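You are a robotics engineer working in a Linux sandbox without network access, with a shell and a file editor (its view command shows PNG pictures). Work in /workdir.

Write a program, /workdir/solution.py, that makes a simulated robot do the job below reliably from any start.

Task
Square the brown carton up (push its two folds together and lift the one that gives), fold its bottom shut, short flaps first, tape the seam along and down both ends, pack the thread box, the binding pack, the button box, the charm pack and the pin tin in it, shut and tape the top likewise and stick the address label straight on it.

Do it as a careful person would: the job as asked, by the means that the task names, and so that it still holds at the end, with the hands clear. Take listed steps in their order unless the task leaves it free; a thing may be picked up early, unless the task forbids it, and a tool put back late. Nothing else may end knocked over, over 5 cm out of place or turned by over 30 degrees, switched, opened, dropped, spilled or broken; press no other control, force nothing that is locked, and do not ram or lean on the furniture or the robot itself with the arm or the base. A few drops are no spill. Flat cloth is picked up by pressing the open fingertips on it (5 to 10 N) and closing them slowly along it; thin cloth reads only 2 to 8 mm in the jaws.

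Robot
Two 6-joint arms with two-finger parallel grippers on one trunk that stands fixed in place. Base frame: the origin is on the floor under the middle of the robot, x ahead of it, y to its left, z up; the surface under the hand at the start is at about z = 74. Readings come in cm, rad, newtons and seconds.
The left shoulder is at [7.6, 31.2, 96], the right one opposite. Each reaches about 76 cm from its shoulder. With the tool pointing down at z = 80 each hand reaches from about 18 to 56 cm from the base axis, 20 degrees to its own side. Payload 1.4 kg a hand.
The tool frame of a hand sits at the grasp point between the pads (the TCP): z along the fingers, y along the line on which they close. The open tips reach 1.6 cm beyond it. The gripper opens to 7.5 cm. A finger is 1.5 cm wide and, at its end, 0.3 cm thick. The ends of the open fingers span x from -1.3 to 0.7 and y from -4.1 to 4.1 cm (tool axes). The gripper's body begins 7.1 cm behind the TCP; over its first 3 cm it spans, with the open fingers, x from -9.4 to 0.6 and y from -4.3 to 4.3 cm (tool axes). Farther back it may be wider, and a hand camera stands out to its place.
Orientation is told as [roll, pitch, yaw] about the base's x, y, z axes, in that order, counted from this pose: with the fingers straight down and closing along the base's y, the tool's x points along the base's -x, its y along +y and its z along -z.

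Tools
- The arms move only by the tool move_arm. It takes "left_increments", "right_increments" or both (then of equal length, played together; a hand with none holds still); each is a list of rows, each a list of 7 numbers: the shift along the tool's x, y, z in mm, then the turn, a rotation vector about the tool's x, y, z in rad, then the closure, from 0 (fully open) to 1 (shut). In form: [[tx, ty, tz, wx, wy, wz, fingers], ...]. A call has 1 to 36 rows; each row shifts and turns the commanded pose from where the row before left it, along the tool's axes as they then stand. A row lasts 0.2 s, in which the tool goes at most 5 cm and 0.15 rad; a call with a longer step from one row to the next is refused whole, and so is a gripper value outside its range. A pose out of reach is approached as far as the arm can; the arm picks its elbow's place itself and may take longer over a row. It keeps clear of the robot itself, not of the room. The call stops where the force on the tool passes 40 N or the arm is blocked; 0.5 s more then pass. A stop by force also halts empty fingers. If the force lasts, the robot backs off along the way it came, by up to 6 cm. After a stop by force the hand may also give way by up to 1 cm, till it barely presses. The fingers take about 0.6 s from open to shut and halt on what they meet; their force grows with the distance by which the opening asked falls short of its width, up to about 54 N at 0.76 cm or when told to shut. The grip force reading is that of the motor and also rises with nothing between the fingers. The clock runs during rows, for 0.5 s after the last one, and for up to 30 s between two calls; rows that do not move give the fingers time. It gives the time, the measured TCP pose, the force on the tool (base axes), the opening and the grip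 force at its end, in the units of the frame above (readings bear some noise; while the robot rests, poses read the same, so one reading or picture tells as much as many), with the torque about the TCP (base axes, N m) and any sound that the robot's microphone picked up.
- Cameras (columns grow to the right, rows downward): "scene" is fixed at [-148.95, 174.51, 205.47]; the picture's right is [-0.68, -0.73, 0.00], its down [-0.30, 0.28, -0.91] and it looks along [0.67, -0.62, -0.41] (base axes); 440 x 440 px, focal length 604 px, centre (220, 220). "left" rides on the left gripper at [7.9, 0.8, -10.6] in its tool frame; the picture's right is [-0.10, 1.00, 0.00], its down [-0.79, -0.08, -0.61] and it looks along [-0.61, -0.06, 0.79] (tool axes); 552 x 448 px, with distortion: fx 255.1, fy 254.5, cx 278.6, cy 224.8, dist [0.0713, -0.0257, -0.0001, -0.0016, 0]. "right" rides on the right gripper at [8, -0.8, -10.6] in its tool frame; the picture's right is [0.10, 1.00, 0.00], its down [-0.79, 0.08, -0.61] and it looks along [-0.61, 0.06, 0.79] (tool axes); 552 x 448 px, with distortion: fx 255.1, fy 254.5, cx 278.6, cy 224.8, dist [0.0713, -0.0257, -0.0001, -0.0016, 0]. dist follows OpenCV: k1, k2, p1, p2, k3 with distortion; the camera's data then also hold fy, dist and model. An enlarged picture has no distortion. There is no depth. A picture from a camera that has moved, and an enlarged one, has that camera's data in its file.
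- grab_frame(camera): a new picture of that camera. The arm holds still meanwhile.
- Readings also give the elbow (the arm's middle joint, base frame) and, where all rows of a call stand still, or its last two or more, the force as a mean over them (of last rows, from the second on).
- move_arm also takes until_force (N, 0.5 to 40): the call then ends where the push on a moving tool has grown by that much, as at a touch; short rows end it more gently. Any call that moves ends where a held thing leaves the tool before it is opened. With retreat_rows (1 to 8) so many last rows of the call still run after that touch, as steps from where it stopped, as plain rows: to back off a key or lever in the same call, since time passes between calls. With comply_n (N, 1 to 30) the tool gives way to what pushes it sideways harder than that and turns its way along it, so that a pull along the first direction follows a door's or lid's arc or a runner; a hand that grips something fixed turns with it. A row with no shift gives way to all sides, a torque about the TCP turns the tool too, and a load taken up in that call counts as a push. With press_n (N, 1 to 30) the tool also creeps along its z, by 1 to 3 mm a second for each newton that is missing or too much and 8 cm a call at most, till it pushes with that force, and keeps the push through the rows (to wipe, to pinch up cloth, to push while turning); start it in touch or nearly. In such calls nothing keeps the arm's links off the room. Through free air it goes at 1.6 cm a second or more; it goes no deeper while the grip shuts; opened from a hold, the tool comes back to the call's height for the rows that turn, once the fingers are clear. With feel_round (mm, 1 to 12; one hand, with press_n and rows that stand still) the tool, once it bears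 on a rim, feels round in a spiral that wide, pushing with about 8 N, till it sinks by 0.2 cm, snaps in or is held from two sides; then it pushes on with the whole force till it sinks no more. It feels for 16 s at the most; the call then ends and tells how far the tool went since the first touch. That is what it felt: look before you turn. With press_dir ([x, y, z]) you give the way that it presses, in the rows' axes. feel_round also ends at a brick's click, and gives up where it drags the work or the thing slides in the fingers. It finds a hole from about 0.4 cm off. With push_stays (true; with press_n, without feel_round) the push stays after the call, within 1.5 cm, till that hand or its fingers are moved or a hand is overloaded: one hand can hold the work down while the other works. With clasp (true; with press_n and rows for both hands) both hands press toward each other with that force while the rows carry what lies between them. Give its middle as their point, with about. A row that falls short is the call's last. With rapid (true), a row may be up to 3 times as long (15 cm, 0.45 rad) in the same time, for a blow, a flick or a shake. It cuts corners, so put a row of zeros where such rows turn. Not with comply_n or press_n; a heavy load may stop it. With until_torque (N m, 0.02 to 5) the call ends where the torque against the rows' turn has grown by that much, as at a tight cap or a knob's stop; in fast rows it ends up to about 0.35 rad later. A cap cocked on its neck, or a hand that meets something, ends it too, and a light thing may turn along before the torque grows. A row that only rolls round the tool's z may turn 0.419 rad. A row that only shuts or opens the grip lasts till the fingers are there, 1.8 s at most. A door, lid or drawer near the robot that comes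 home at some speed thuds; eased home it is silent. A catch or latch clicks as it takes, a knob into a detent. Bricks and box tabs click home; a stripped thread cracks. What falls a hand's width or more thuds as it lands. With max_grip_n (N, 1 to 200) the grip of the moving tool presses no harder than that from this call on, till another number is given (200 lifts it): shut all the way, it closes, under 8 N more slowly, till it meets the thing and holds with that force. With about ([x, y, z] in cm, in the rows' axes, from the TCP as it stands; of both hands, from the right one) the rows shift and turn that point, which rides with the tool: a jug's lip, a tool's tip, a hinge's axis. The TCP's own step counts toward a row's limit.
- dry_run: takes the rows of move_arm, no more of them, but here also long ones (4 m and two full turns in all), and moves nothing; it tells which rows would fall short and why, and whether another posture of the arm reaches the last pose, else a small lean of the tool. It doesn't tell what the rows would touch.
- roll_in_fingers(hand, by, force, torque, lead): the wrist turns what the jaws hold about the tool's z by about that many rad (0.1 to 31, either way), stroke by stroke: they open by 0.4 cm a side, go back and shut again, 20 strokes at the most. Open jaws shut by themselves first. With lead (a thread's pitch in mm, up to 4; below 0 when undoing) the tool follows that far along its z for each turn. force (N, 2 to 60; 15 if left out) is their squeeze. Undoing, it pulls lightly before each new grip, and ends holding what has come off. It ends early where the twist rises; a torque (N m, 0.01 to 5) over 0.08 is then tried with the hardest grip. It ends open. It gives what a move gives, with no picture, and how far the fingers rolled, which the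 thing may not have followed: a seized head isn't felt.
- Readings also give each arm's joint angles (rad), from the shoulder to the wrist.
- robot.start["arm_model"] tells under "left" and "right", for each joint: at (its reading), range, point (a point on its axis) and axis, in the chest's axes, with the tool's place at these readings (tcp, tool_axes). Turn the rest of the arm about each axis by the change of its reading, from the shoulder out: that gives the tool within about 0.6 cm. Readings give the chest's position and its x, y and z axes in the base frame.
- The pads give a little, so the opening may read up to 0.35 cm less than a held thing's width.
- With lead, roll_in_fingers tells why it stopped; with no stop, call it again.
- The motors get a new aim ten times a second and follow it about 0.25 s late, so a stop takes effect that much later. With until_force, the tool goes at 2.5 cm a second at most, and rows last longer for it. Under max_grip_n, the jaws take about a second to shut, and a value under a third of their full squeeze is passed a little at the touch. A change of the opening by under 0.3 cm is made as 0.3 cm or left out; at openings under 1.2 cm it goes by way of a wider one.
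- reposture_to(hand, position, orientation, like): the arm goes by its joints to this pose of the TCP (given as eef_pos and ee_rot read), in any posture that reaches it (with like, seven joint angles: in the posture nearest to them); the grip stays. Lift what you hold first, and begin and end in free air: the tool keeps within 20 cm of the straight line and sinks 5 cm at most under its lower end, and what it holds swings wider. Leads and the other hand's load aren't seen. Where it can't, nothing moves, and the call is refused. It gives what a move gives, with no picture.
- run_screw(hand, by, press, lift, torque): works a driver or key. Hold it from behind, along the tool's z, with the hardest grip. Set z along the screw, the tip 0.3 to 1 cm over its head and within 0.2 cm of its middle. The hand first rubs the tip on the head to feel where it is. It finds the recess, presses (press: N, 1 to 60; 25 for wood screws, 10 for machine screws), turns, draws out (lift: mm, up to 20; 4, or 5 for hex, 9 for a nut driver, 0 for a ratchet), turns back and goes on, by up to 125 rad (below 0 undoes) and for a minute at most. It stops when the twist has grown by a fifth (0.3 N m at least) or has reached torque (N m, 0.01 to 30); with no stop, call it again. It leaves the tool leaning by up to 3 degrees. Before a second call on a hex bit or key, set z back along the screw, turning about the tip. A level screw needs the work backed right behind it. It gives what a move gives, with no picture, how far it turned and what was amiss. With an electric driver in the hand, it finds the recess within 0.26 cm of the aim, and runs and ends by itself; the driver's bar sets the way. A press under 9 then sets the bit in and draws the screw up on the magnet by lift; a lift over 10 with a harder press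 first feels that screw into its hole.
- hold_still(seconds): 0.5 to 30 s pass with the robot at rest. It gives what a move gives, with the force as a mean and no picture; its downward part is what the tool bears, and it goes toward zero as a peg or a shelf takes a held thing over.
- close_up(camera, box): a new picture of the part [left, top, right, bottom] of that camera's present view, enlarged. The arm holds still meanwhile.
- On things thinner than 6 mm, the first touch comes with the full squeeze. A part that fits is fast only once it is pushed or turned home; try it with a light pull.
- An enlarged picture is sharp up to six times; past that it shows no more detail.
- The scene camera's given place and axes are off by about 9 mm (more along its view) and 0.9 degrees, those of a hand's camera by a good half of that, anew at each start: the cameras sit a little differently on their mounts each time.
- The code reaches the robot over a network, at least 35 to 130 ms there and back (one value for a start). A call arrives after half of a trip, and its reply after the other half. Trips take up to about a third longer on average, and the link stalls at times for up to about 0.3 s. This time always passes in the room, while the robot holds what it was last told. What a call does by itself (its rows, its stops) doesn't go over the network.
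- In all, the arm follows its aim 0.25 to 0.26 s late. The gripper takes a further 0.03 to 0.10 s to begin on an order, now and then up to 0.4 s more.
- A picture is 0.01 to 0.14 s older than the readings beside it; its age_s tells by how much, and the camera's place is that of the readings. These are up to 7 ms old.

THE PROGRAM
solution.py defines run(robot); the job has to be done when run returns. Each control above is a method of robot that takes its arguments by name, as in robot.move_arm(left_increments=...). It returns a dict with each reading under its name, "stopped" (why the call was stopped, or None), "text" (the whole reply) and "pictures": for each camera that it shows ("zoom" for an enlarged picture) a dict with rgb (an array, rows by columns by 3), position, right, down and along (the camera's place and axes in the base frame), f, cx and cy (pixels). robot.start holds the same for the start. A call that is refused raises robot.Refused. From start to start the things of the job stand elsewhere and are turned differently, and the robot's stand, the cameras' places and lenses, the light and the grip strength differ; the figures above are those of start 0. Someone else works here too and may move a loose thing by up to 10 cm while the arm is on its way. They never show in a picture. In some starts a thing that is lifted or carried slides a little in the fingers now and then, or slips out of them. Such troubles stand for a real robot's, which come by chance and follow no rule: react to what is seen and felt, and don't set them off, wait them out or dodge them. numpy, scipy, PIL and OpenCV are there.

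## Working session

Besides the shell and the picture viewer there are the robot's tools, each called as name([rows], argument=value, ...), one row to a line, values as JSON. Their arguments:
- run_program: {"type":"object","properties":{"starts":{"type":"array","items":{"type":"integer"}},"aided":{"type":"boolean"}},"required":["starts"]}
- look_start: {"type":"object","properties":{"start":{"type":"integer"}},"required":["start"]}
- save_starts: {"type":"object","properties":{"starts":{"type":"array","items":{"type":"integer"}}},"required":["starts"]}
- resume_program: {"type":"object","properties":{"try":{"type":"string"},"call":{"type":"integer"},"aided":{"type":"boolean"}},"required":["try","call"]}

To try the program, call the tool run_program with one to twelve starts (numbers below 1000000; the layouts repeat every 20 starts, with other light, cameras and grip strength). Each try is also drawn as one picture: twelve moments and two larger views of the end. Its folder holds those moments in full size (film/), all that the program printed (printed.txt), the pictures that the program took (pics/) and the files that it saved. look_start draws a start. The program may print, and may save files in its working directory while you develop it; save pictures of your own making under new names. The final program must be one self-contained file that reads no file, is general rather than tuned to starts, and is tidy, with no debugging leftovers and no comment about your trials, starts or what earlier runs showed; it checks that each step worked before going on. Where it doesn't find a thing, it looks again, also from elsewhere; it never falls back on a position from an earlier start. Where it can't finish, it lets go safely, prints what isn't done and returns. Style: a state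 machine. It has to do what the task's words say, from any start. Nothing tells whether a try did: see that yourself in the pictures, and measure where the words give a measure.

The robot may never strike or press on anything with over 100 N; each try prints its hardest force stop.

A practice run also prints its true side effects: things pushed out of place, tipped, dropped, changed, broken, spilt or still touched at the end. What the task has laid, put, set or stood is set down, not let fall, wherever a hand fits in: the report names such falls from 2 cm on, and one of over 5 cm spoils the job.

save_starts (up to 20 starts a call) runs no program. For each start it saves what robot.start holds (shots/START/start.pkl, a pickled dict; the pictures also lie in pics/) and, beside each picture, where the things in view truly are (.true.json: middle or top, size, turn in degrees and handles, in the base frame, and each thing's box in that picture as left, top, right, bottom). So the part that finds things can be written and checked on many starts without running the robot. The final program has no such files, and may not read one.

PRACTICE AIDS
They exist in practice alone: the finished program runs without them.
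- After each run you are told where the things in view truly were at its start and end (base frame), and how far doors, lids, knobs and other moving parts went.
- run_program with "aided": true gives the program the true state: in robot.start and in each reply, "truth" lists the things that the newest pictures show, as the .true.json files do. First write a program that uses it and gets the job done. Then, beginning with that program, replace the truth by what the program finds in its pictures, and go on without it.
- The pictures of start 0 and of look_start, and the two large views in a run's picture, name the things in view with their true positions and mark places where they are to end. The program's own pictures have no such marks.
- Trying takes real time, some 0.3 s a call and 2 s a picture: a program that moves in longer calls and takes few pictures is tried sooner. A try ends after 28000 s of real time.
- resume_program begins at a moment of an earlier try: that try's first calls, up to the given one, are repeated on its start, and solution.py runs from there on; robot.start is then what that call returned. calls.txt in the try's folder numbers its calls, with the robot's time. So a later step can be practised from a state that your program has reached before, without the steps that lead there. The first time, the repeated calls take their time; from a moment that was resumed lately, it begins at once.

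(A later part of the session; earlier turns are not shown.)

```bash
cd /workdir && ls && cat src/66_label.py
```

```text
exp
pics
runs
shots
solution.py
src
start0
tools
v


# ---------------------------------------------------------------- the label

# Its frame lies in its middle, with x pointing away from the end that overhangs the feeder.
LABEL_LENGTH = 11.4
LABEL = Thing("address label", {"white": 1.0}, [block(np.eye(4), (11.6, 7.7, 0.02))], TABLE + 7.5, 2,
              bulk=[block(np.eye(4), (11.8, 12, 7.5), (2.6, 0, -3.8))])   # the feeder under it
LABEL_PINCH = -4.3
LABEL_SPHERES = np.vstack([beads((x, 0, 2), (x, 2.5, 11.5), 1, 5) for x in (-3.3, -0.3, 2.7)])   # in the tool's frame
LABEL_ON_CARTON = flat_pose(0, 3.9, LONG_HINGE + CARD / 2, 180)   # beside the seam


def pinch(frame, swing, along=LABEL_PINCH, rise=0.0, back=0.0):
    """The tool's pose with one finger under the label and one over it; the arm is swung aside by so many degrees."""
    axes = about(Z, swing) @ about(Y, 22) @ np.array([-Y, -Z, X]).T
    return frame @ tool_at((along, 0, rise) - back * about(Z, swing) @ X, axes, FINGERTIP)


def label_shows(view, frame):
    return Sight([view], LABEL.colours).filled(LABEL.blocks(frame)) > 0


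def take_label(rig, frame):
    """Pinches the label's free end and peels it off; returns the swing of the grip."""
    hand = rig.right

    def room(swing):
        tools = [pinch(frame, swing, back=back) for back in (0, 4)]
        return min(2.0, *(rig.clearance(hand, tool, 3, skip=(LABEL.name,)) for tool in tools))

    swing = max((0, 6, -6, 12, -12, 18), key=room)
    rig.go({hand: Way(pinch(frame, swing, back=4.2), 3)})
    rig.move({hand: pinch(frame, swing)}, speed=4, rest=1)
    rig.grip({hand: 0})
    rig.move({hand: [pinch(frame, swing, rise=9), pinch(frame, swing, rise=12, back=1.5)]}, speed=4)
    note("label", swing, hand.opening)
    if label_shows(rig.look(hand), frame):
        raise Trouble("the label has not come off the feeder")
    hand.hold(LABEL, pinch(np.eye(4), swing), LABEL_SPHERES)
    return swing


def on_label(frame, x, y, rise, force=0.0):
    return touch(frame, (x, y, rise), frame[:3, :3] @ hand_axes(80, -13, -18), -force * Z, 0)


def lay_label(rig, frame, swing):
    """Sets the label's far end down first, and lets go of the near end while the left hand holds it."""
    left, right = rig.arms
    free = LABEL_LENGTH / 2 - LABEL_PINCH + 0.25

    def held(degrees):
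        cos, sin = np.cos(np.radians(degrees)), np.sin(np.radians(degrees))
        return pinch(frame, swing, LABEL_LENGTH / 2 - free * cos, free * sin)

    rig.go({right: shifted(held(35), 4 * Z)}, speed=12)
    for degrees in (35, 25, 12, 3.5):
        rig.move({right: held(degrees)}, speed=3, rest=1)
    right.hold(None)
    rig.go({left: on_label(frame, 2, 0, 3)})
    rig.move({left: [on_label(frame, 2, 0, 0.3), on_label(frame, 2, 0, 0.3, 10)]}, speed=4)
    rig.move({right: Way(held(4), 1.2)}, rest=2)
    rig.move({right: [pinch(frame, swing, rise=1, back=1), pinch(frame, swing, rise=1, back=5)]}, speed=3)
    rig.move({right: pinch(frame, swing, rise=5, back=8)})
    lift_off(rig, [left])
    rig.go({arm: rest_pose(arm) for arm in rig.arms})


def press_label(rig, frame):
    """Dabs the label down all over; rubbing it would drag the carton along."""
    spots = [(x, y * (-1) ** row) for row, x in enumerate(np.linspace(4.7, -4.7, 6)) for y in (-2.5, 0, 2.5)]
    rig.go({rig.left: on_label(frame, *spots[0], 3)})
    rig.move({rig.left: [on_label(frame, *spot, rise, force) for spot in spots
                         for rise, force in ((1.3, 0), (0.3, 8), (0.3, 8), (1.3, 0))]}, speed=6)
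    lift_off(rig, [rig.left])
```

```bash
cd /workdir && cat src/90_job.py
```

```text
# ---------------------------------------------------------------- the job

SURVEY = ((33, 28, 96, 0, 0, 0), (38, 16, 92, -45, 5, 10), (46, 22, 93, -70, 15, -10), (45, 36, 89, -10, 5, -20),
          (36, 42, 88, 50, 15, 10), (30, 32, 90, 60, 25, -20), (34, 46, 92, 10, 0, -10), (42, 48, 90, -20, 10, 0),
          (32, 20, 95, 10, 0, -10))  # of the left hand: place, lean
LOOKS = ((0, 0, 0 * X), (8, 30, 0 * X), (8, -30, -8 * X), (10, 0, 12 * Y), (10, 0, -12 * Y))  # farther, swung, shifted
PARTS = ("square the carton", "shut and tape its bottom", "pack it", "shut and tape its top", "stick the label on")
SQUARING, BOTTOM, PACKING, TOP, LABELLING, FINISHED = range(6)
MISHAPS = (Trouble, ValueError, cv2.error)   # the last two come from a fit that has nothing to work on
MOST_VISITS = {"inspect": 40, "recover": 12, "pack": 10}   # of a state, for one part of the job; 6 for the others


class Job:
    """The state machine. Each state is a method that does one step and returns the next state."""

    def __init__(self, robot):
        self.rig = Rig(robot)
        self.part = SQUARING
        self.carton = self.gun_home = self.swing = None
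        self.places = {}               # the frame of each thing, as last seen
        self.goods = list(GOODS)       # those still to be packed
        self.stowed = False            # the hand has let go of the first of them in the carton
        self.patch_before = 0          # how much of its colour showed in the carton without it
        self.strips = []               # for each strip on the present seam, whether it sounded whole
        self.surveyed = []
        self.visits = Counter()

    def run(self):
        state = self.survey
        while state is not None:
            self.visits[self.key(state)] += 1
            note("STATE", *self.key(state), self.visits[self.key(state)])
            if self.visits[self.key(state)] > MOST_VISITS.get(state.__name__, 6):
                return self.give_up()
            try:
                state = state()
            except MISHAPS as trouble:
                print("Trouble in %s: %s." % (state.__name__, trouble))
                state = self.recover

    def key(self, state):
        """Visits to a state are counted anew for each part of the job and each thing to pack."""
        return self.part, len(self.goods), state.__name__

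    def give_up(self):
        """Lets go of what the hands hold, tidies up as far as it can, and tells what is not done."""
        for step in (self.free_hands, self.return_gun, self.rest):
            try:
                step()
            except MISHAPS as trouble:
                print("Trouble in %s: %s." % (step.__name__, trouble))
        print("Not done: %s." % "; ".join(PARTS[self.part:] + ("put the gun back",) * self.gun_is_out()))

    # ------------------------------------------------------------ looking

    def look_at(self, arm, point, distance, swing=0.0):
        """A picture from above a point."""
        offset = point - arm.base
        yaw = np.degrees(np.arctan2(offset[1], offset[0])) + swing
        for more, aside, pitch in product((0, 5, 10), (0, 25, -25), (5, 20, 35)):
            tool = tool_at(point, hand_axes(yaw + aside, pitch, 0), (1, 0, distance + more))
            if arm.solve(tool)[1] > 0.12 and self.rig.clearance(arm, tool, JAW) > 1.5:
                self.rig.go({arm: Way(tool, JAW)})
                break
        return self.rig.look(arm)

    def find(self, thing, views, centre=(0, 0), reach=np.inf):
        """Notes where a thing lies, if the views show it."""
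        frame = thing.find(views, centre, reach, ground=BOARD_THICKNESS if thing in GOODS else 0.0)
        if frame is not None and thing in GOODS and hidden(frame[:3, 3], frame[None, :3, 3] - 9 * Z,
                                                           self.rig.things[BOARD.name]).sum() == 0:
            frame = thing.find(views, frame[:3, 3], 2)
        if frame is None and thing is GUN and len(views) > 2:
            frame = OVERTURNED_GUN.find(views, centre, reach)
            frame = None if frame is None else frame @ pose(axes=about(X, 180))
        if frame is not None:
            self.put(thing, frame)
        return frame is not None

    def put(self, thing, frame):
        if thing is LABEL and frame[0, 0] < 0:
            frame = frame @ pose(axes=about(Z, 180))
        self.places[thing.name] = frame
        self.rig.things[thing.name] = thing.cover(frame)

    def search(self, thing, arm, distance=15):
        """Looks for a thing where it was, then from higher up and from elsewhere."""
        point, views = self.places[thing.name][:3, 3], []
        inward = unit((arm.base - point) * (1, 1, 0))
        nearest = np.max((outline(thing.blocks(self.places[thing.name])) - point) @ inward)
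        aim = point + inward * max(nearest - 7, 0)   # the camera sees little of what lies on the robot's side
        for more, swing, shift in LOOKS:
            views.append(self.look_at(arm, aim + shift, distance + more, swing))
            if self.find(thing, views[-1:], point, 14) or len(views) > 2 and self.find(thing, views):
                return True
        return False

    def seek(self, thing, arm, distance=15):
        if not self.search(thing, arm, distance):
            raise Trouble("the %s is nowhere to be seen" % thing.name)
        return self.places[thing.name]

    def expect(self, carton):
        self.carton = carton
        self.rig.things["carton"] = carton.blocks()

    def likely_cartons(self):
        """What a step that went wrong in this part of the job may have left."""
        if self.part <= BOTTOM:
            lying = [Carton(FLAT_PLACE, True, FLAT_SHEAR)] + [Carton(LYING_PLACE, True, shear) for shear in (0, 25, 50)]
            return lying + [Carton(SHORTS_PLACE, False, flaps=flaps) for flaps in (OPEN, FOLDED, SHUT)]
        if self.part == PACKING:
            return [Carton(TAPING_PLACE, False, flaps=SHUT), Carton(LYING_PLACE, True, under=SHUT),
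                    Carton(PACKING_PLACE, False, under=SHUT)]
        return [Carton(TAPING_PLACE, False, flaps=flaps, under=SHUT) for flaps in (OPEN, FOLDED, SHUT)]

    def overview(self, arm, height):
        """A waypoint from which a hand's camera sees the carton."""
        axes = hand_axes(-52 * arm.side, 25, 0)
        tools = [pose((33, self.carton.place[1] + aside * arm.side, TABLE + height + rise), axes)
                 for rise, aside in product((0, 3, 6), (15.5, 20, 25))]
        return Way(max(tools, key=lambda tool: min(self.rig.clearance(arm, tool, JAW, alone=True), 0.5)), JAW)

    def observe(self, height=27):
        """Finds the carton's place and shape, if need be with a second look from higher up; returns the views."""
        rig, views = self.rig, []
        if self.carton.depth > 10 and not self.carton.lying:
            height = 32
        for rise in (0, 4):
            rig.go({arm: self.overview(arm, height + rise) for arm in rig.arms})
            views += [rig.look(arm) for arm in rig.arms]
            sight = Sight(views, BROWN)
            fits = [fit_carton(sight, self.carton, 12, 32)]
            if fits[0][1] < 0.8:
                fits += [fit_carton(sight, guess, 14, 60) for guess in self.likely_cartons()]
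            carton, share = max(fits, key=lambda fit: fit[1])
            if share > 0.7:
                self.expect(carton)
                return views
        raise Trouble("the carton does not look as it should")

    # ------------------------------------------------------------ states that look and decide

    def survey(self):
        """Takes pictures of the whole table, calibrates the arms by the mat's grid, and finds all things."""
        rig, views = self.rig, []
        shift = np.array([0, 0, 1.5]) * (self.visits[self.key(self.survey)] - 1)
        for x, y, z, yaw, pitch, roll in SURVEY:
            rig.move({rig.left: pose((x, y, z) + shift, hand_axes(yaw, pitch, roll)),
                      rig.right: pose((x, -8 - y, z) + shift, hand_axes(-yaw, pitch, -roll))}, speed=22, spin=40)
            views += [rig.look(arm) for arm in rig.arms]
        self.surveyed += views
        settled = rig.calibration.settle(self.surveyed)
        for arm in rig.arms:
            arm.goal = arm.now()
        if not settled:
            raise Trouble("the mat's grid does not show clearly")
        carton, share = fit_carton(Sight(views, BROWN), Carton(FLAT_PLACE, True, FLAT_SHEAR), 14, 48)
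        if share < 0.7 or not all(self.find(thing, views) for thing in (GUN, LABEL, BOARD)):
            raise Trouble("not all things show")
        board = self.places[BOARD.name][:3, 3]
        if not all(self.find(good, views, board, 19) or self.find(good, views) for good in GOODS):
            raise Trouble("not all goods show")
        self.expect(carton)
        return self.park_gun

    def inspect(self):
        """Looks at the carton and picks the step that it needs next."""
        self.observe()
        carton = self.carton
        if self.part == FINISHED:
            return self.return_gun
        if carton.lying:
            if self.part == SQUARING and carton.shear > 60 and not carton.near(FLAT_PLACE, 1.5, 4):
                return self.align
            if carton.shear > 12 and self.part <= BOTTOM:
                return self.square
            self.part = max(self.part, BOTTOM)
            return self.stand if carton.near(LYING_PLACE, 3, 8) else self.slide
        if self.part == PACKING:
            if carton.depth > 10:
                return self.turn_over
            if not carton.near(PACKING_PLACE, 1.3, 5):
                return self.move_carton
            return self.pack if self.goods[0].name in self.rig.things else self.look_in
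        if self.part == LABELLING:
            return self.stick_label if carton.near(LABEL_PLACE, 2.5, 8) else self.align
        if not carton.near(self.station(), *((1.1, 2.8) if max(carton.flaps[2:]) < 15 else (1.7, 3.8))):
            return self.move_carton
        if self.shorts_open():
            return self.fold_short
        return self.fold_long if min(carton.flaps[2:]) < 38 else self.tape

    def shorts_open(self):
        """Whether the short flaps would jam the long ones; after some tries the long ones are folded all the same."""
        least = 79 if self.visits[self.key(self.fold_short)] < 3 else 60
        return min(self.carton.flaps[:2]) < least and max(self.carton.flaps[2:]) < 15

    def station(self):
        """Where the standing carton has to be for its next step."""
        if self.part == PACKING:
            return PACKING_PLACE
        return SHORTS_PLACE if self.part == BOTTOM and self.shorts_open() else TAPING_PLACE

    def check_tape(self):
        """A strip has to look whole and, unless it lies on another, to have sounded so; else one more is laid."""
        views, swings = self.observe(), [0, -35]
        while not (shows := tape_shows(views, self.carton)) and swings:   # glare may hide a part of it
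            views.append(self.look_at(self.rig.left, apply(self.carton.frame, (6, 0, LID)), 11, swings.pop(0)))
        if shows and (self.strips[0] or len(self.strips) > 1):
            self.part, self.strips = self.part + 1, []
        else:
            print("The strip of tape is not whole.")
        return self.inspect

    def look_in(self):
        """A thing that lies in the next one's way is pushed on; one that does not show is sought and packed again."""
        rig, good = self.rig, self.goods[0]
        rig.go({rig.left: Way(self.carton.frame @ INSIDE_LOOK, JAW)})
        view = rig.look(rig.left)
        patch = patch_inside(view, good, self.carton)
        note("   patch", good.name, len(patch) / 16, self.patch_before / 16, len(patch) and np.percentile(patch[:, 0], 3))
        if len(patch) < self.patch_before + 45:
            if self.search(good, rig.left) and not self.carton.holds(self.places[good.name][:3, 3]):
                self.stowed = False
                return self.pack
            if not self.stowed:
                raise Trouble("the %s is nowhere to be seen" % good.name)
        elif np.percentile(patch[:, 0], 3) < good.rear and self.visits[self.key(self.shove)] < 3:
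            return self.shove
        rig.things.pop(good.name, None)
        self.goods, self.stowed = self.goods[1:], False
        if self.goods:
            self.patch_before = len(patch_inside(view, self.goods[0], self.carton))
            return self.pack
        self.part = TOP
        return self.inspect

    def check_label(self):
        views = self.observe()
        wanted = self.carton.frame @ LABEL_ON_CARTON
        for distance in (None, 14, 20):
            if distance:
                views = [self.look_at(self.rig.right, wanted[:3, 3], distance)]
            frame = LABEL.find(views, wanted[:3, 3], 6, ground=wanted[2, 3] - LABEL.level)
            if frame is not None:
                askew = wrap(heading(frame) - heading(wanted), 180)
                if abs(askew) > 5:
                    print("Not done well: the label lies %.0f degrees askew." % abs(askew))
                self.part = FINISHED
                return self.return_gun
        raise Trouble("the label is not on the carton")

    # ------------------------------------------------------------ states that handle the carton

    def align(self):
        self.expect(drag(self.rig, self.carton, FLAT_PLACE if self.carton.lying else LABEL_PLACE))
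        return self.inspect

    def square(self):
        self.expect(square_up(self.rig, self.carton))
        return self.inspect

    def slide(self):
        self.expect(slide(self.rig, self.carton, LYING_PLACE))
        return self.inspect

    def stand(self):
        self.expect(stand_up(self.rig, self.carton, self.station()))
        return self.inspect

    def move_carton(self):
        self.expect((shift if max(self.carton.flaps[2:]) < 15 else drag)(self.rig, self.carton, self.station()))
        return self.inspect

    def fold_short(self):
        self.expect(fold_short_flaps(self.rig, self.carton))
        return self.inspect

    def fold_long(self):
        for arm, flap in zip(self.rig.arms, (3, 2)):
            if self.carton.flaps[flap] < 38:
                self.expect(fold_long_flap(self.rig, self.carton, arm))
        return self.inspect

    def turn_over(self):
        self.expect(lay_over(self.rig, self.carton))
        return self.inspect

    # ------------------------------------------------------------ states that handle the other things

    def lay(self, arm, frame):
        thing = arm.holding
        self.rig.set_down(arm, frame)
        self.put(thing, frame)

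    def gun_is_out(self):
        distance, angle = (0, 0) if self.gun_home is None else gap(self.places[GUN.name], self.gun_home)
        return bool(distance > 2 or angle > 0.15)

    def carry_gun(self, frame, place):
        rig = self.rig
        if frame[2, 2] < 0:
            place = self.places[GUN.name] = hang_gun(rig, frame)
        else:
            grip_gun(rig, frame, max((FOREHAND, BACKHAND), key=lambda grip: min(
                gun_room(rig, frame, grip), gun_room(rig, place, grip), 0.2)))
            rig.lift(rig.right)
        self.lay(rig.right, place)

    def park_gun(self):
        """Lays the gun where the grip for taping reaches it."""
        frame = self.seek(GUN, self.rig.right)
        if self.gun_home is None:
            self.gun_home = frame
        self.carry_gun(frame, GUN_PARK)
        return self.inspect

    def tape(self):
        rig, shut = self.rig, self.carton.but(flaps=SHUT)
        frame = self.seek(GUN, rig.right)
        if gun_room(rig, frame, BACKHAND) < 0:
            return self.park_gun
        grip_gun(rig, frame, BACKHAND)
        taping = Taping(rig, self.carton)
        rig.lift(rig.right)
        taping.shut_flaps()
        rig.things["carton"] = shut.blocks()
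        taping.far_half()
        taping.near_half()
        taping.cut()
        note("whole", taping.whole)
        self.strips.append(taping.whole)
        self.expect(shut)
        rig.go({rig.left: rest_pose(rig.left)})
        self.lay(rig.right, GUN_PARK)
        return self.check_tape

    def pack(self):
        """Looks at the next thing from right above it, till it lies still there, and puts it in the carton."""
        rig, hand, good = self.rig, self.rig.left, self.goods[0]
        rig.go({rig.right: rest_pose(rig.right)})
        view = self.look_at(hand, np.mean([self.places[other.name][:3, 3] for other in self.goods], 0), 24)
        for other in self.goods:
            self.find(other, [view], self.places[other.name][:3, 3], 12)
        for _ in range(4):
            known = self.places[good.name]
            rig.go({hand: Way(shifted(best_grasp(rig, good, known).tool, 7 * Z), JAW)})
            if not self.find(good, [rig.look(hand)], known[:3, 3], 12):
                self.seek(good, hand)
            elif gap(known, self.places[good.name])[0] < 0.6:
                break
        grasp = best_grasp(rig, good, self.places[good.name])
        self.places[good.name] = grasp.tool @ inverse(good.grip)
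        take_good(rig, good, grasp)
        put_good(rig, good, self.carton)
        self.stowed = True
        return self.inspect

    def shove(self):
        shove_good(self.rig, self.goods[0], self.carton)
        return self.inspect

    def stick_label(self):
        rig, frame = self.rig, self.carton.frame @ LABEL_ON_CARTON
        rig.go({rig.left: rest_pose(rig.left)})
        if rig.right.holding is None:
            self.swing = take_label(rig, self.seek(LABEL, rig.right, 13))
        lay_label(rig, frame, self.swing)
        press_label(rig, frame)
        return self.check_label

    def return_gun(self):
        """Puts the gun back where it was kept, unless a look shows it there."""
        if self.gun_home is not None:
            frame = self.seek(GUN, self.rig.right)
            if self.gun_is_out():
                self.carry_gun(frame, self.gun_home if gun_room(self.rig, frame, FOREHAND) > 0 else GUN_PARK)
                return self.return_gun
        return self.rest

    def rest(self):
        self.rig.go({arm: Way(rest_pose(arm), JAW) for arm in self.rig.arms})

    # ------------------------------------------------------------ after trouble

    def free_hands(self, kept=None):
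        """Draws both hands back, and puts back what they carry unless it is to be kept.

        The right hand goes first, so that a begun strip of tape tears while the left one still holds the carton.
        """
        for arm in self.rig.arms[::-1]:
            inside = self.part == PACKING and self.carton.holds(apply(arm.now(), FINGERTIP))
            if arm.has_lost():
                self.places[arm.holding.name], self.stowed = flat_pose(*arm.now()[:2, 3], arm.holding.level, 0), inside
            if arm.has_lost() or arm.holding is None:
                arm.hold(None)
            if inside:
                draw_out(self.rig, self.carton, self.goods[0])
            self.rig.back_off(arm)
            if arm.holding not in (None, kept):
                self.lay(arm, self.places[arm.holding.name])

    def recover(self):
        self.free_hands(kept=LABEL)
        if self.carton is None:
            return self.survey
        self.observe(32)
        return self.check_tape if self.visits[self.key(self.check_tape)] < len(self.strips) else self.inspect


def run(robot):
    Job(robot).run()
```

```bash
cd /workdir && cat tools/rand.sh; cat tools/dry.py; sed -n 1,140p src/60_fold.py
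```

```text
#!/bin/bash
# rand.sh FROM TO : dry runs on random layouts
cp /workdir/solution.py /tmp/rand/sol.py
seq $1 $2 | xargs -P 2 -I{} sh -c 'OMP_NUM_THREADS=1 RAND={} SRC=/tmp/rand/sol.py python3 /workdir/tools/dry.py > /tmp/rand/{}.txt 2>&1; cp /tmp/dryR{}/log.txt /tmp/rand/{}.log; rm -rf /tmp/dryR{}'
"""kinematics-only run of solution.py"""
import glob,json,pickle,sys,os,numpy as np
D='/tmp/dry'+os.environ.get('FAULT','')+('R'+os.environ['RAND'] if 'RAND' in os.environ else ''); os.makedirs(D,exist_ok=True); os.chdir(D)
if os.path.exists('log.txt'): os.remove('log.txt')
G={'DRY':True}; exec(compile(open(os.environ.get('SRC','/workdir/solution.py')).read(),'solution.py','exec'),G); G['DRY']=True
from scipy.spatial.transform import Rotation
class Fake:
    class Refused(Exception): pass
    def __init__(s):
        n=os.environ.get('S','16'); s.start=pickle.load(open(f'/workdir/shots/{n}/start.pkl','rb')); s.start['truth']=[t for k in('13',n) for f in glob.glob(f'/workdir/shots/{k}/pics/*.true.json') for t in json.load(open(f))['things']]; s.arms={n:G['Arm'](n,s.start) for n in('left','right')}
        s.cmd={n:a.read for n,a in s.arms.items()}; s.op={n:7.5 for n in s.arms}; s.t=0; s.worst={}; s.held={}
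    def reply(s):
        r={'text':'heard: rip','stopped':None,'time_s':round(s.t,1),'pictures':{}}
        for n,a in s.arms.items():
            q,m=a.solve(a.seat@s.cmd[n]); r[n+'_joint angles']=np.insert(q,2,0); r[n+'_eef_pos']=s.cmd[n][:3,3]
            r[n+'_ee_rot']=Rotation.from_matrix(s.cmd[n][:3,:3]@G['DOWN']).as_euler('xyz'); r[n+'_opening']=s.op[n]; r[n+'_wrist_force']=[0,0,0]; r[n+'_grasp_force']=0; r[n+'_torque']=[0,0,0]
        return r
    def move_arm(s,**k):
        for n in s.arms:
            for row in k.get(n+'_increments',[]):
                s.cmd[n]=s.cmd[n]@G['pose'](np.array(row[:3])/10,G['turn'](row[3:6])); s.op[n]=7.5*(1-row[6])
                if s.op[n]>s.held.get(n,0): s.held[n]=0
                s.op[n]=max(s.op[n],s.held.get(n,0))
        s.t+=0.5+0.2*max(len(k.get(n+'_increments',[])) for n in s.arms); return s.reply()
    def reposture_to(s,**k): return s.reply()
    def hold_still(s,seconds): s.t+=seconds; return s.reply()
rows0=G['Rig'].rows; SEEN={}
def rows(self,arm,ways,counts):
    r=rows0(self,arm,ways,counts); SEEN[arm.name]=r[1]; return r
G['Rig'].rows=rows; move0=G['Rig'].move
COUNT={}
def move(self,paths,*a,**k):
    if 'FAULT' in os.environ:
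        fr=sys._getframe(1)
        while fr.f_code.co_name!='run' or 'self' not in fr.f_locals: fr=fr.f_back
        key=fr.f_locals['self'].key(fr.f_locals['state']); COUNT[key]=COUNT.get(key,0)+1
        if COUNT[key]==int(os.environ['FAULT']) and key[2] not in('recover','survey','inspect'): raise G['Trouble']('fault at %s:%d'%(sys._getframe(1).f_code.co_name,sys._getframe(1).f_lineno))
        return move0(self,paths,*a,**k)
    SEEN.clear(); before={x.name:(None,x.goal,None,x.closure) for x in self.arms}; r=move0(self,paths,*a,**k); n=max(len(v) for v in SEEN.values()); w={}
    room={**{k:v for k,v in self.things.items() if k!='carton' and sys._getframe(1).f_code.co_name!='grip' and k.split()[-1] not in sys._getframe(1).f_code.co_name and 'good' not in sys._getframe(1).f_code.co_name},'plate':G['FURNITURE'][1:3],'board':G['FURNITURE'][3:]}
    for i in range(n):
        S={}
        for x in self.arms:
            st=SEEN[x.name][i] if x.name in SEEN else before[x.name]; E=x.eased(st[1],x.point); S[x.name]=G['body'](x,E,7.5*(1-st[3])); m=(6-np.degrees(G['gap'](E,st[1])[1]))/10
            if x.name in SEEN:
                w[x.name+' eased6']=min(w.get(x.name+' eased6',9),m*10)
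                if S[x.name] is not None:
                    for key,b in room.items(): w[x.name+' '+key]=min(w.get(x.name+' '+key,9),G['distance_to_blocks'](S[x.name],b))
                    if 'carton' in self.things and sys._getframe(1).f_code.co_name=='travel':
                        T=S[x.name]; T=T[np.linalg.norm(T[:,:3]-st[1][:3,3],axis=1)>5.5]; w[x.name+' carton']=min(w.get(x.name+' carton',9),G['distance_to_blocks'](T,self.things['carton'])+.4)
        if all(v is not None for v in S.values()): w['arms']=min(w.get('arms',9),G['distance_between'](S['left'],S['right'])-.5)
    for i in range(n):
        C=[G['body'](x,x.seat@(SEEN[x.name][i][0] if x.name in SEEN else x.command),7.5*(1-x.closure)) for x in self.arms]
        if all(c is not None for c in C):
            n0=len(self.right.cargo); R=np.delete(C[1],np.s_[len(C[1])-17-n0:len(C[1])-17],0)
            w['links-4']=min(w.get('links-4',9),G['distance_between'](C[0][-13:],R)-4,G['distance_between'](C[0],R[-13:])-4)
    if sys._getframe(1).f_code.co_name!='travel':
        for k,v in w.items():
            if v<G.setdefault('WORST',{}).get(k,(9,))[0]: G['WORST'][k]=(round(float(v),1),next(f.function for f in __import__('inspect').stack()[1:] if f.function not in('insist','grip','roll','lay','lift','lift_off','seize')))
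    bad={k:round(float(v),1) for k,v in w.items() if v<0.6}
    if bad:
        import traceback; print('WARN',[(f.name,f.lineno) for f in traceback.extract_stack()[:-1] if f.filename=='solution.py'][-2:],bad)
    return r
G['Rig'].move=move
now0=G['Arm'].now; G['Arm'].now=lambda a: a.goal if hasattr(a,'goal') else now0(a)
G['Calibration'].settle=lambda s,v:True
grip0=G['Rig'].grip
def grip(self,o,**k):
    r=grip0(self,o,**k); import inspect; fr=inspect.stack()[1]
    if fr.function=='seize': a=fr.frame.f_locals['arm']; a.opening=f.held[a.name]=fr.frame.f_locals['thing'].width
    if fr.function=='pinch_flap': a=fr.frame.f_locals['hand']; a.opening=f.held[a.name]=.26
    return r
G['Rig'].grip=grip
f=Fake()
if 'true_carton' in G: G['DEV']['place']=G['true_carton']({t['name']:t for fn in glob.glob('/workdir/shots/%s/pics/*.true.json'%os.environ.get('S','16')) for t in json.load(open(fn))['things']},G['Carton'](G['FLAT_PLACE'],True,88))[0].place
if 'RAND' in os.environ:
    R=np.random.default_rng(int(os.environ['RAND'])); T={t['name']:t for k in(13,16,10,11,12,14,15,17,18,19) for fn in glob.glob('/workdir/shots/%s/pics/*.true.json'%k) for t in json.load(open(fn))['things']}
    fp,ap=G['flat_pose'],G['apply']; WIDE=float(os.environ.get('WIDE',1))
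    def mv(names,about,dx,dy,a):
        M=fp(about[0]+dx,about[1]+dy,0,a)@fp(-about[0],-about[1],0,0)
        return {n:{**T[n],'centre':list(ap(M,np.array(T[n]['centre'],float))),'yaw':T[n]['yaw']+a} for n in names}
    def rim(bl): P=G['outline'](bl); return P
    while True:
        u=R.uniform(-1,1,12)*np.array([4.2,4.2,36,2.8,2.8,14,2.8,2.8,28,2.8,2.8,12])*WIDE
        N={**mv(['order board']+[g.name for g in G['GOODS']],(47,20.5),*u[3:6]),**mv(['address label'],(62.5,-31),*u[6:9]),**mv(['red tape gun'],(44.9,-47),*u[9:12])}
        place=np.array([39.5,-16.5,90])+u[:3]
        B=[G['Carton'](place,True,88).blocks(),G['BOARD'].cover(G['true_flat'](N['order board'],None)),G['LABEL'].cover(G['true_flat'](N['address label'],None,1,90)),G['GUN'].cover(G['true_flat'](N['red tape gun'],None)),G['FURNITURE'][1:]]
        P=[np.c_[rim(b)[:,:2],np.full(len(rim(b)),74.3),np.zeros(len(rim(b)))] for b in B[:4]]
        if all(G['distance_to_blocks'](P[i],B[j])>0.2 for i in range(4) for j in range(5) if i!=j): break
    f.start['truth']=list({**T,**N}.values()); G['DEV']['place']=place; print('LAYOUT',np.round(u,1).tolist())
G['run'](f); print('dry ok, t=%.0f'%f.t)


# ---------------------------------------------------------------- handling the carton

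# The carton is brought to these places (x, y, heading), because both arms reach the work there.
FLAT_PLACE = (39.5, -17.0, 90.0)      # to be squared up
LYING_PLACE = (39.8, -8.5, 90.0)      # to be stood on end
SHORTS_PLACE = (43.4, -9.2, 145.5)    # to have the short flaps of its bottom folded
TAPING_PLACE = (43.9, -8.7, 149.0)    # to have the other flaps folded and taped
PACKING_PLACE = (42.8, -7.2, 150.0)   # to be packed
LABEL_PLACE = (42.0, -4.5, 170.0)     # to get its label
CARTON_WEIGHT = 1.3
MAT_FRICTION = 0.4


def lean_axes(frame, along=0.0, across=0.0, yaw=0.0):
    """Fingers down, with the wrist leant toward the frame's x by along and toward its y by across."""
    return frame[:3, :3] @ about(X, -across) @ about(Y, along) @ about(Z, yaw) @ DOWN


def touch(frame, point, axes, force=(0, 0, 0), opening=None):
    """A waypoint with the fingertips at a point of a frame, pushing with a force in its axes."""
    return Way(tool_at(apply(frame, point), axes, FINGERTIP), opening, frame[:3, :3] @ force)


def together(steps):
    return {arm: [step[arm] for step in steps] for arm in steps[0]}


def lift_off(rig, arms, offset=(0, 0, 3)):
    """Ends the hands' push and lifts them."""
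    rig.move({arm: [Way(arm.goal), shifted(arm.goal, offset)] for arm in arms}, speed=6)


def drag(rig, carton, place):
    """Slides the carton over the mat under two fingertips; it is flat, or its long flaps are bent inward."""
    spread, aside, top = (10.5, 0.0, TABLE + 1.0) if carton.lying else (7.5, -3.2, carton.frame[2, 3] + LID)
    press, clear = (9.0, 3.0) if min(carton.flaps) > 80 or carton.lying else (12.0, 7.0)
    others = FURNITURE[1:] + [b for name, blocks in rig.things.items() if name != "carton" for b in blocks]
    rim = outline(carton.but(place=(0, 0, 0)).blocks()[4:])[::3]

    def path(detour):
        """It moves aside by the detour, turns there, and moves back."""
        shift = np.r_[detour, 0]
        corners = [carton.place, mix(carton.place, place, 0.05) + shift, mix(carton.place, place, 0.95) + shift, place]
        return [carton.place] + [mix(a, b, share) for a, b in zip(corners, corners[1:]) for count in
                                 [1 + int((np.hypot(*(b - a)[:2]) + np.radians(abs(b - a)[2]) * spread) / 2.5)]
                                 for share in np.arange(1, count + 1) / count]

    def merit(detour):
        points = np.vstack([apply(flat_pose(*at[:2], 0, at[2]), rim) for at in path(detour)[1:-1]])
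        return min(distance_to_blocks(np.c_[points, np.zeros(len(points))], others), 1.5) - 0.05 * np.hypot(*detour)

    def tips(at):
        frame = flat_pose(*at[:2], top, at[2])
        return {arm: apply(frame, (arm.side * spread, arm.side * aside, 0)) for arm in rig.arms}

    def hands(at, rise, force, toward=None):
        ways = {}
        for arm, point in tips(at).items():
            pull = 0 if toward is None else MAT_FRICTION * force * unit(point - tips(toward)[arm] + 1e-6)
            axes = hand_axes(-15 * arm.side, 12, -15 * arm.side)
            ways[arm] = touch(np.eye(4), point + rise * Z, axes, pull - force * Z, 0)
        return ways

    detour = max(product(np.arange(-4.5, 2, 1.5), np.arange(-4.5, 5, 1.5)), key=merit)
    note("drag", detour, merit(detour))
    places = path(detour)
    rig.go(hands(places[0], clear, 0))
    rig.move(together([hands(places[0], clear - 3, 0), hands(places[0], 0, press)]), speed=4)
    rig.insist([hands(at, 0, press, before) for before, at in zip(places, places[1:])], most=3, speed=5, level=True)
    rig.move(together([hands(place, 0, press), hands(place, clear - 3, 0), hands(place, clear, 0)]), speed=5)
    return carton.but(place=place)


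def square_up(rig, carton):
    """Pushes the two folds together, lifts the one that gives, and bends it past square so that it stays."""
    left, right = rig.arms
    side = WIDTH - 2 * CARD
    wall = carton.blocks()[2].frame
    frame = flat_pose(*wall[:2, 3], TABLE, carton.place[2] - 90)
    stop, hinge = np.array([0, 11.7, 0.2]), np.array([0, -11.7, 0.4])
    tip, left_axes = (-0.1, 0, TIP), frame[:3, :3] @ hand_axes(0, 0, -41)

    def at(degrees, force, roll=0, steep=None, bite=1.0, back=0.0):
        fold = hinge + (side - 0.1) * about(X, -degrees) @ -Y
        line = unit(fold - stop)
        press = line if steep is None else about(X, -steep) @ -Y
        axes = frame[:3, :3] @ hand_axes(0, min(0.27 * degrees, -roll, 33), roll)
        point = (-0.1, 0, TIP - bite)
        return {left: Way(tool_at(apply(frame, stop + back * Y), left_axes, tip), 0,
                          frame[:3, :3] @ (line * (1, 1, 0) * force - 2 * Z * (force > 0)), tip),
                right: Way(tool_at(apply(frame, fold + back * press), axes, point), 0,
                           frame[:3, :3] @ (-press * force), point)}

    opened = 90 - carton.shear
    lifting = [(30, 9, 0), (45, 6, -10), (60, 5, -20), (75, 4, -30), (90, 4, -40)]
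    if opened < 15:
        start = at(0, 0, bite=0.2, back=1.3)
    else:
        start = at(opened, 0, np.interp(opened, (30, 90), (0, -40)), back=1.5)
    rig.go({arm: Way(shifted(way.tool, 5 * Z), 0) for arm, way in start.items()})
    rig.move(start, speed=8)
    if opened < 15:
        breaking = ((2, 3), (5, 16), (8, 20), (12, 18), (20, 13))
        rig.move(together([at(degrees, force, bite=0.5) for degrees, force in breaking]), speed=4, spin=10)
    rig.move(together([at(*step) for step in lifting if step[0] > opened] + [at(97, 6, -45, 70)]), speed=6, spin=20)
    rig.move({left: [shifted(left.goal, (0, 5, 6)), shifted(left.goal, (0, 22, 16))]})
    rig.move({right: [at(*step, 80)[right] for step in ((105, 6, -45), (120, 5, -40), (135, 4, -35))]},
             speed=6, spin=20)
    rig.wait(6)
    rig.move({right: [at(degrees, force, -40, 80)[right] for degrees, force in ((120, 1), (100, 0), (85, 0))]},
             speed=6, spin=20)
    rig.move({right: shifted(right.goal, (0, -5, 6))})
    return carton.but(place=(*wall[:2, 3], carton.place[2]), shear=0.0)


def pinch_flap(rig, hand):
    rig.grip({hand: 0}, max_grip_n=200)
    note("flap", hand.opening)
    if hand.opening < 0.1:
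        raise Trouble("the hand missed the flap")


def stand_up(rig, carton, place):
    """Pinches the upper long flap of the lying carton and stands it on its far end."""
    hand = rig.left
    standing = carton.but(place=place, lying=False)
    offset = inverse(carton.frame) @ carton.blocks()[7].frame
    grip = pose(apply(offset, (0, 2, 0)) + 3 * X, lean_axes(np.eye(4), 55, 0, 180))
    edge = carton.frame @ pose((0, WIDTH / 2, -carton.depth))

    def tipped(degrees):
        return edge @ pose(axes=about(X, degrees)) @ inverse(edge) @ carton.frame

    def rising(degrees):
        return pose((tipped(degrees) @ grip)[:3, 3], (tipped(22) @ grip)[:3, :3])

    def carrying(share, lift):
        frame = between(tipped(22), standing.frame, share)
```

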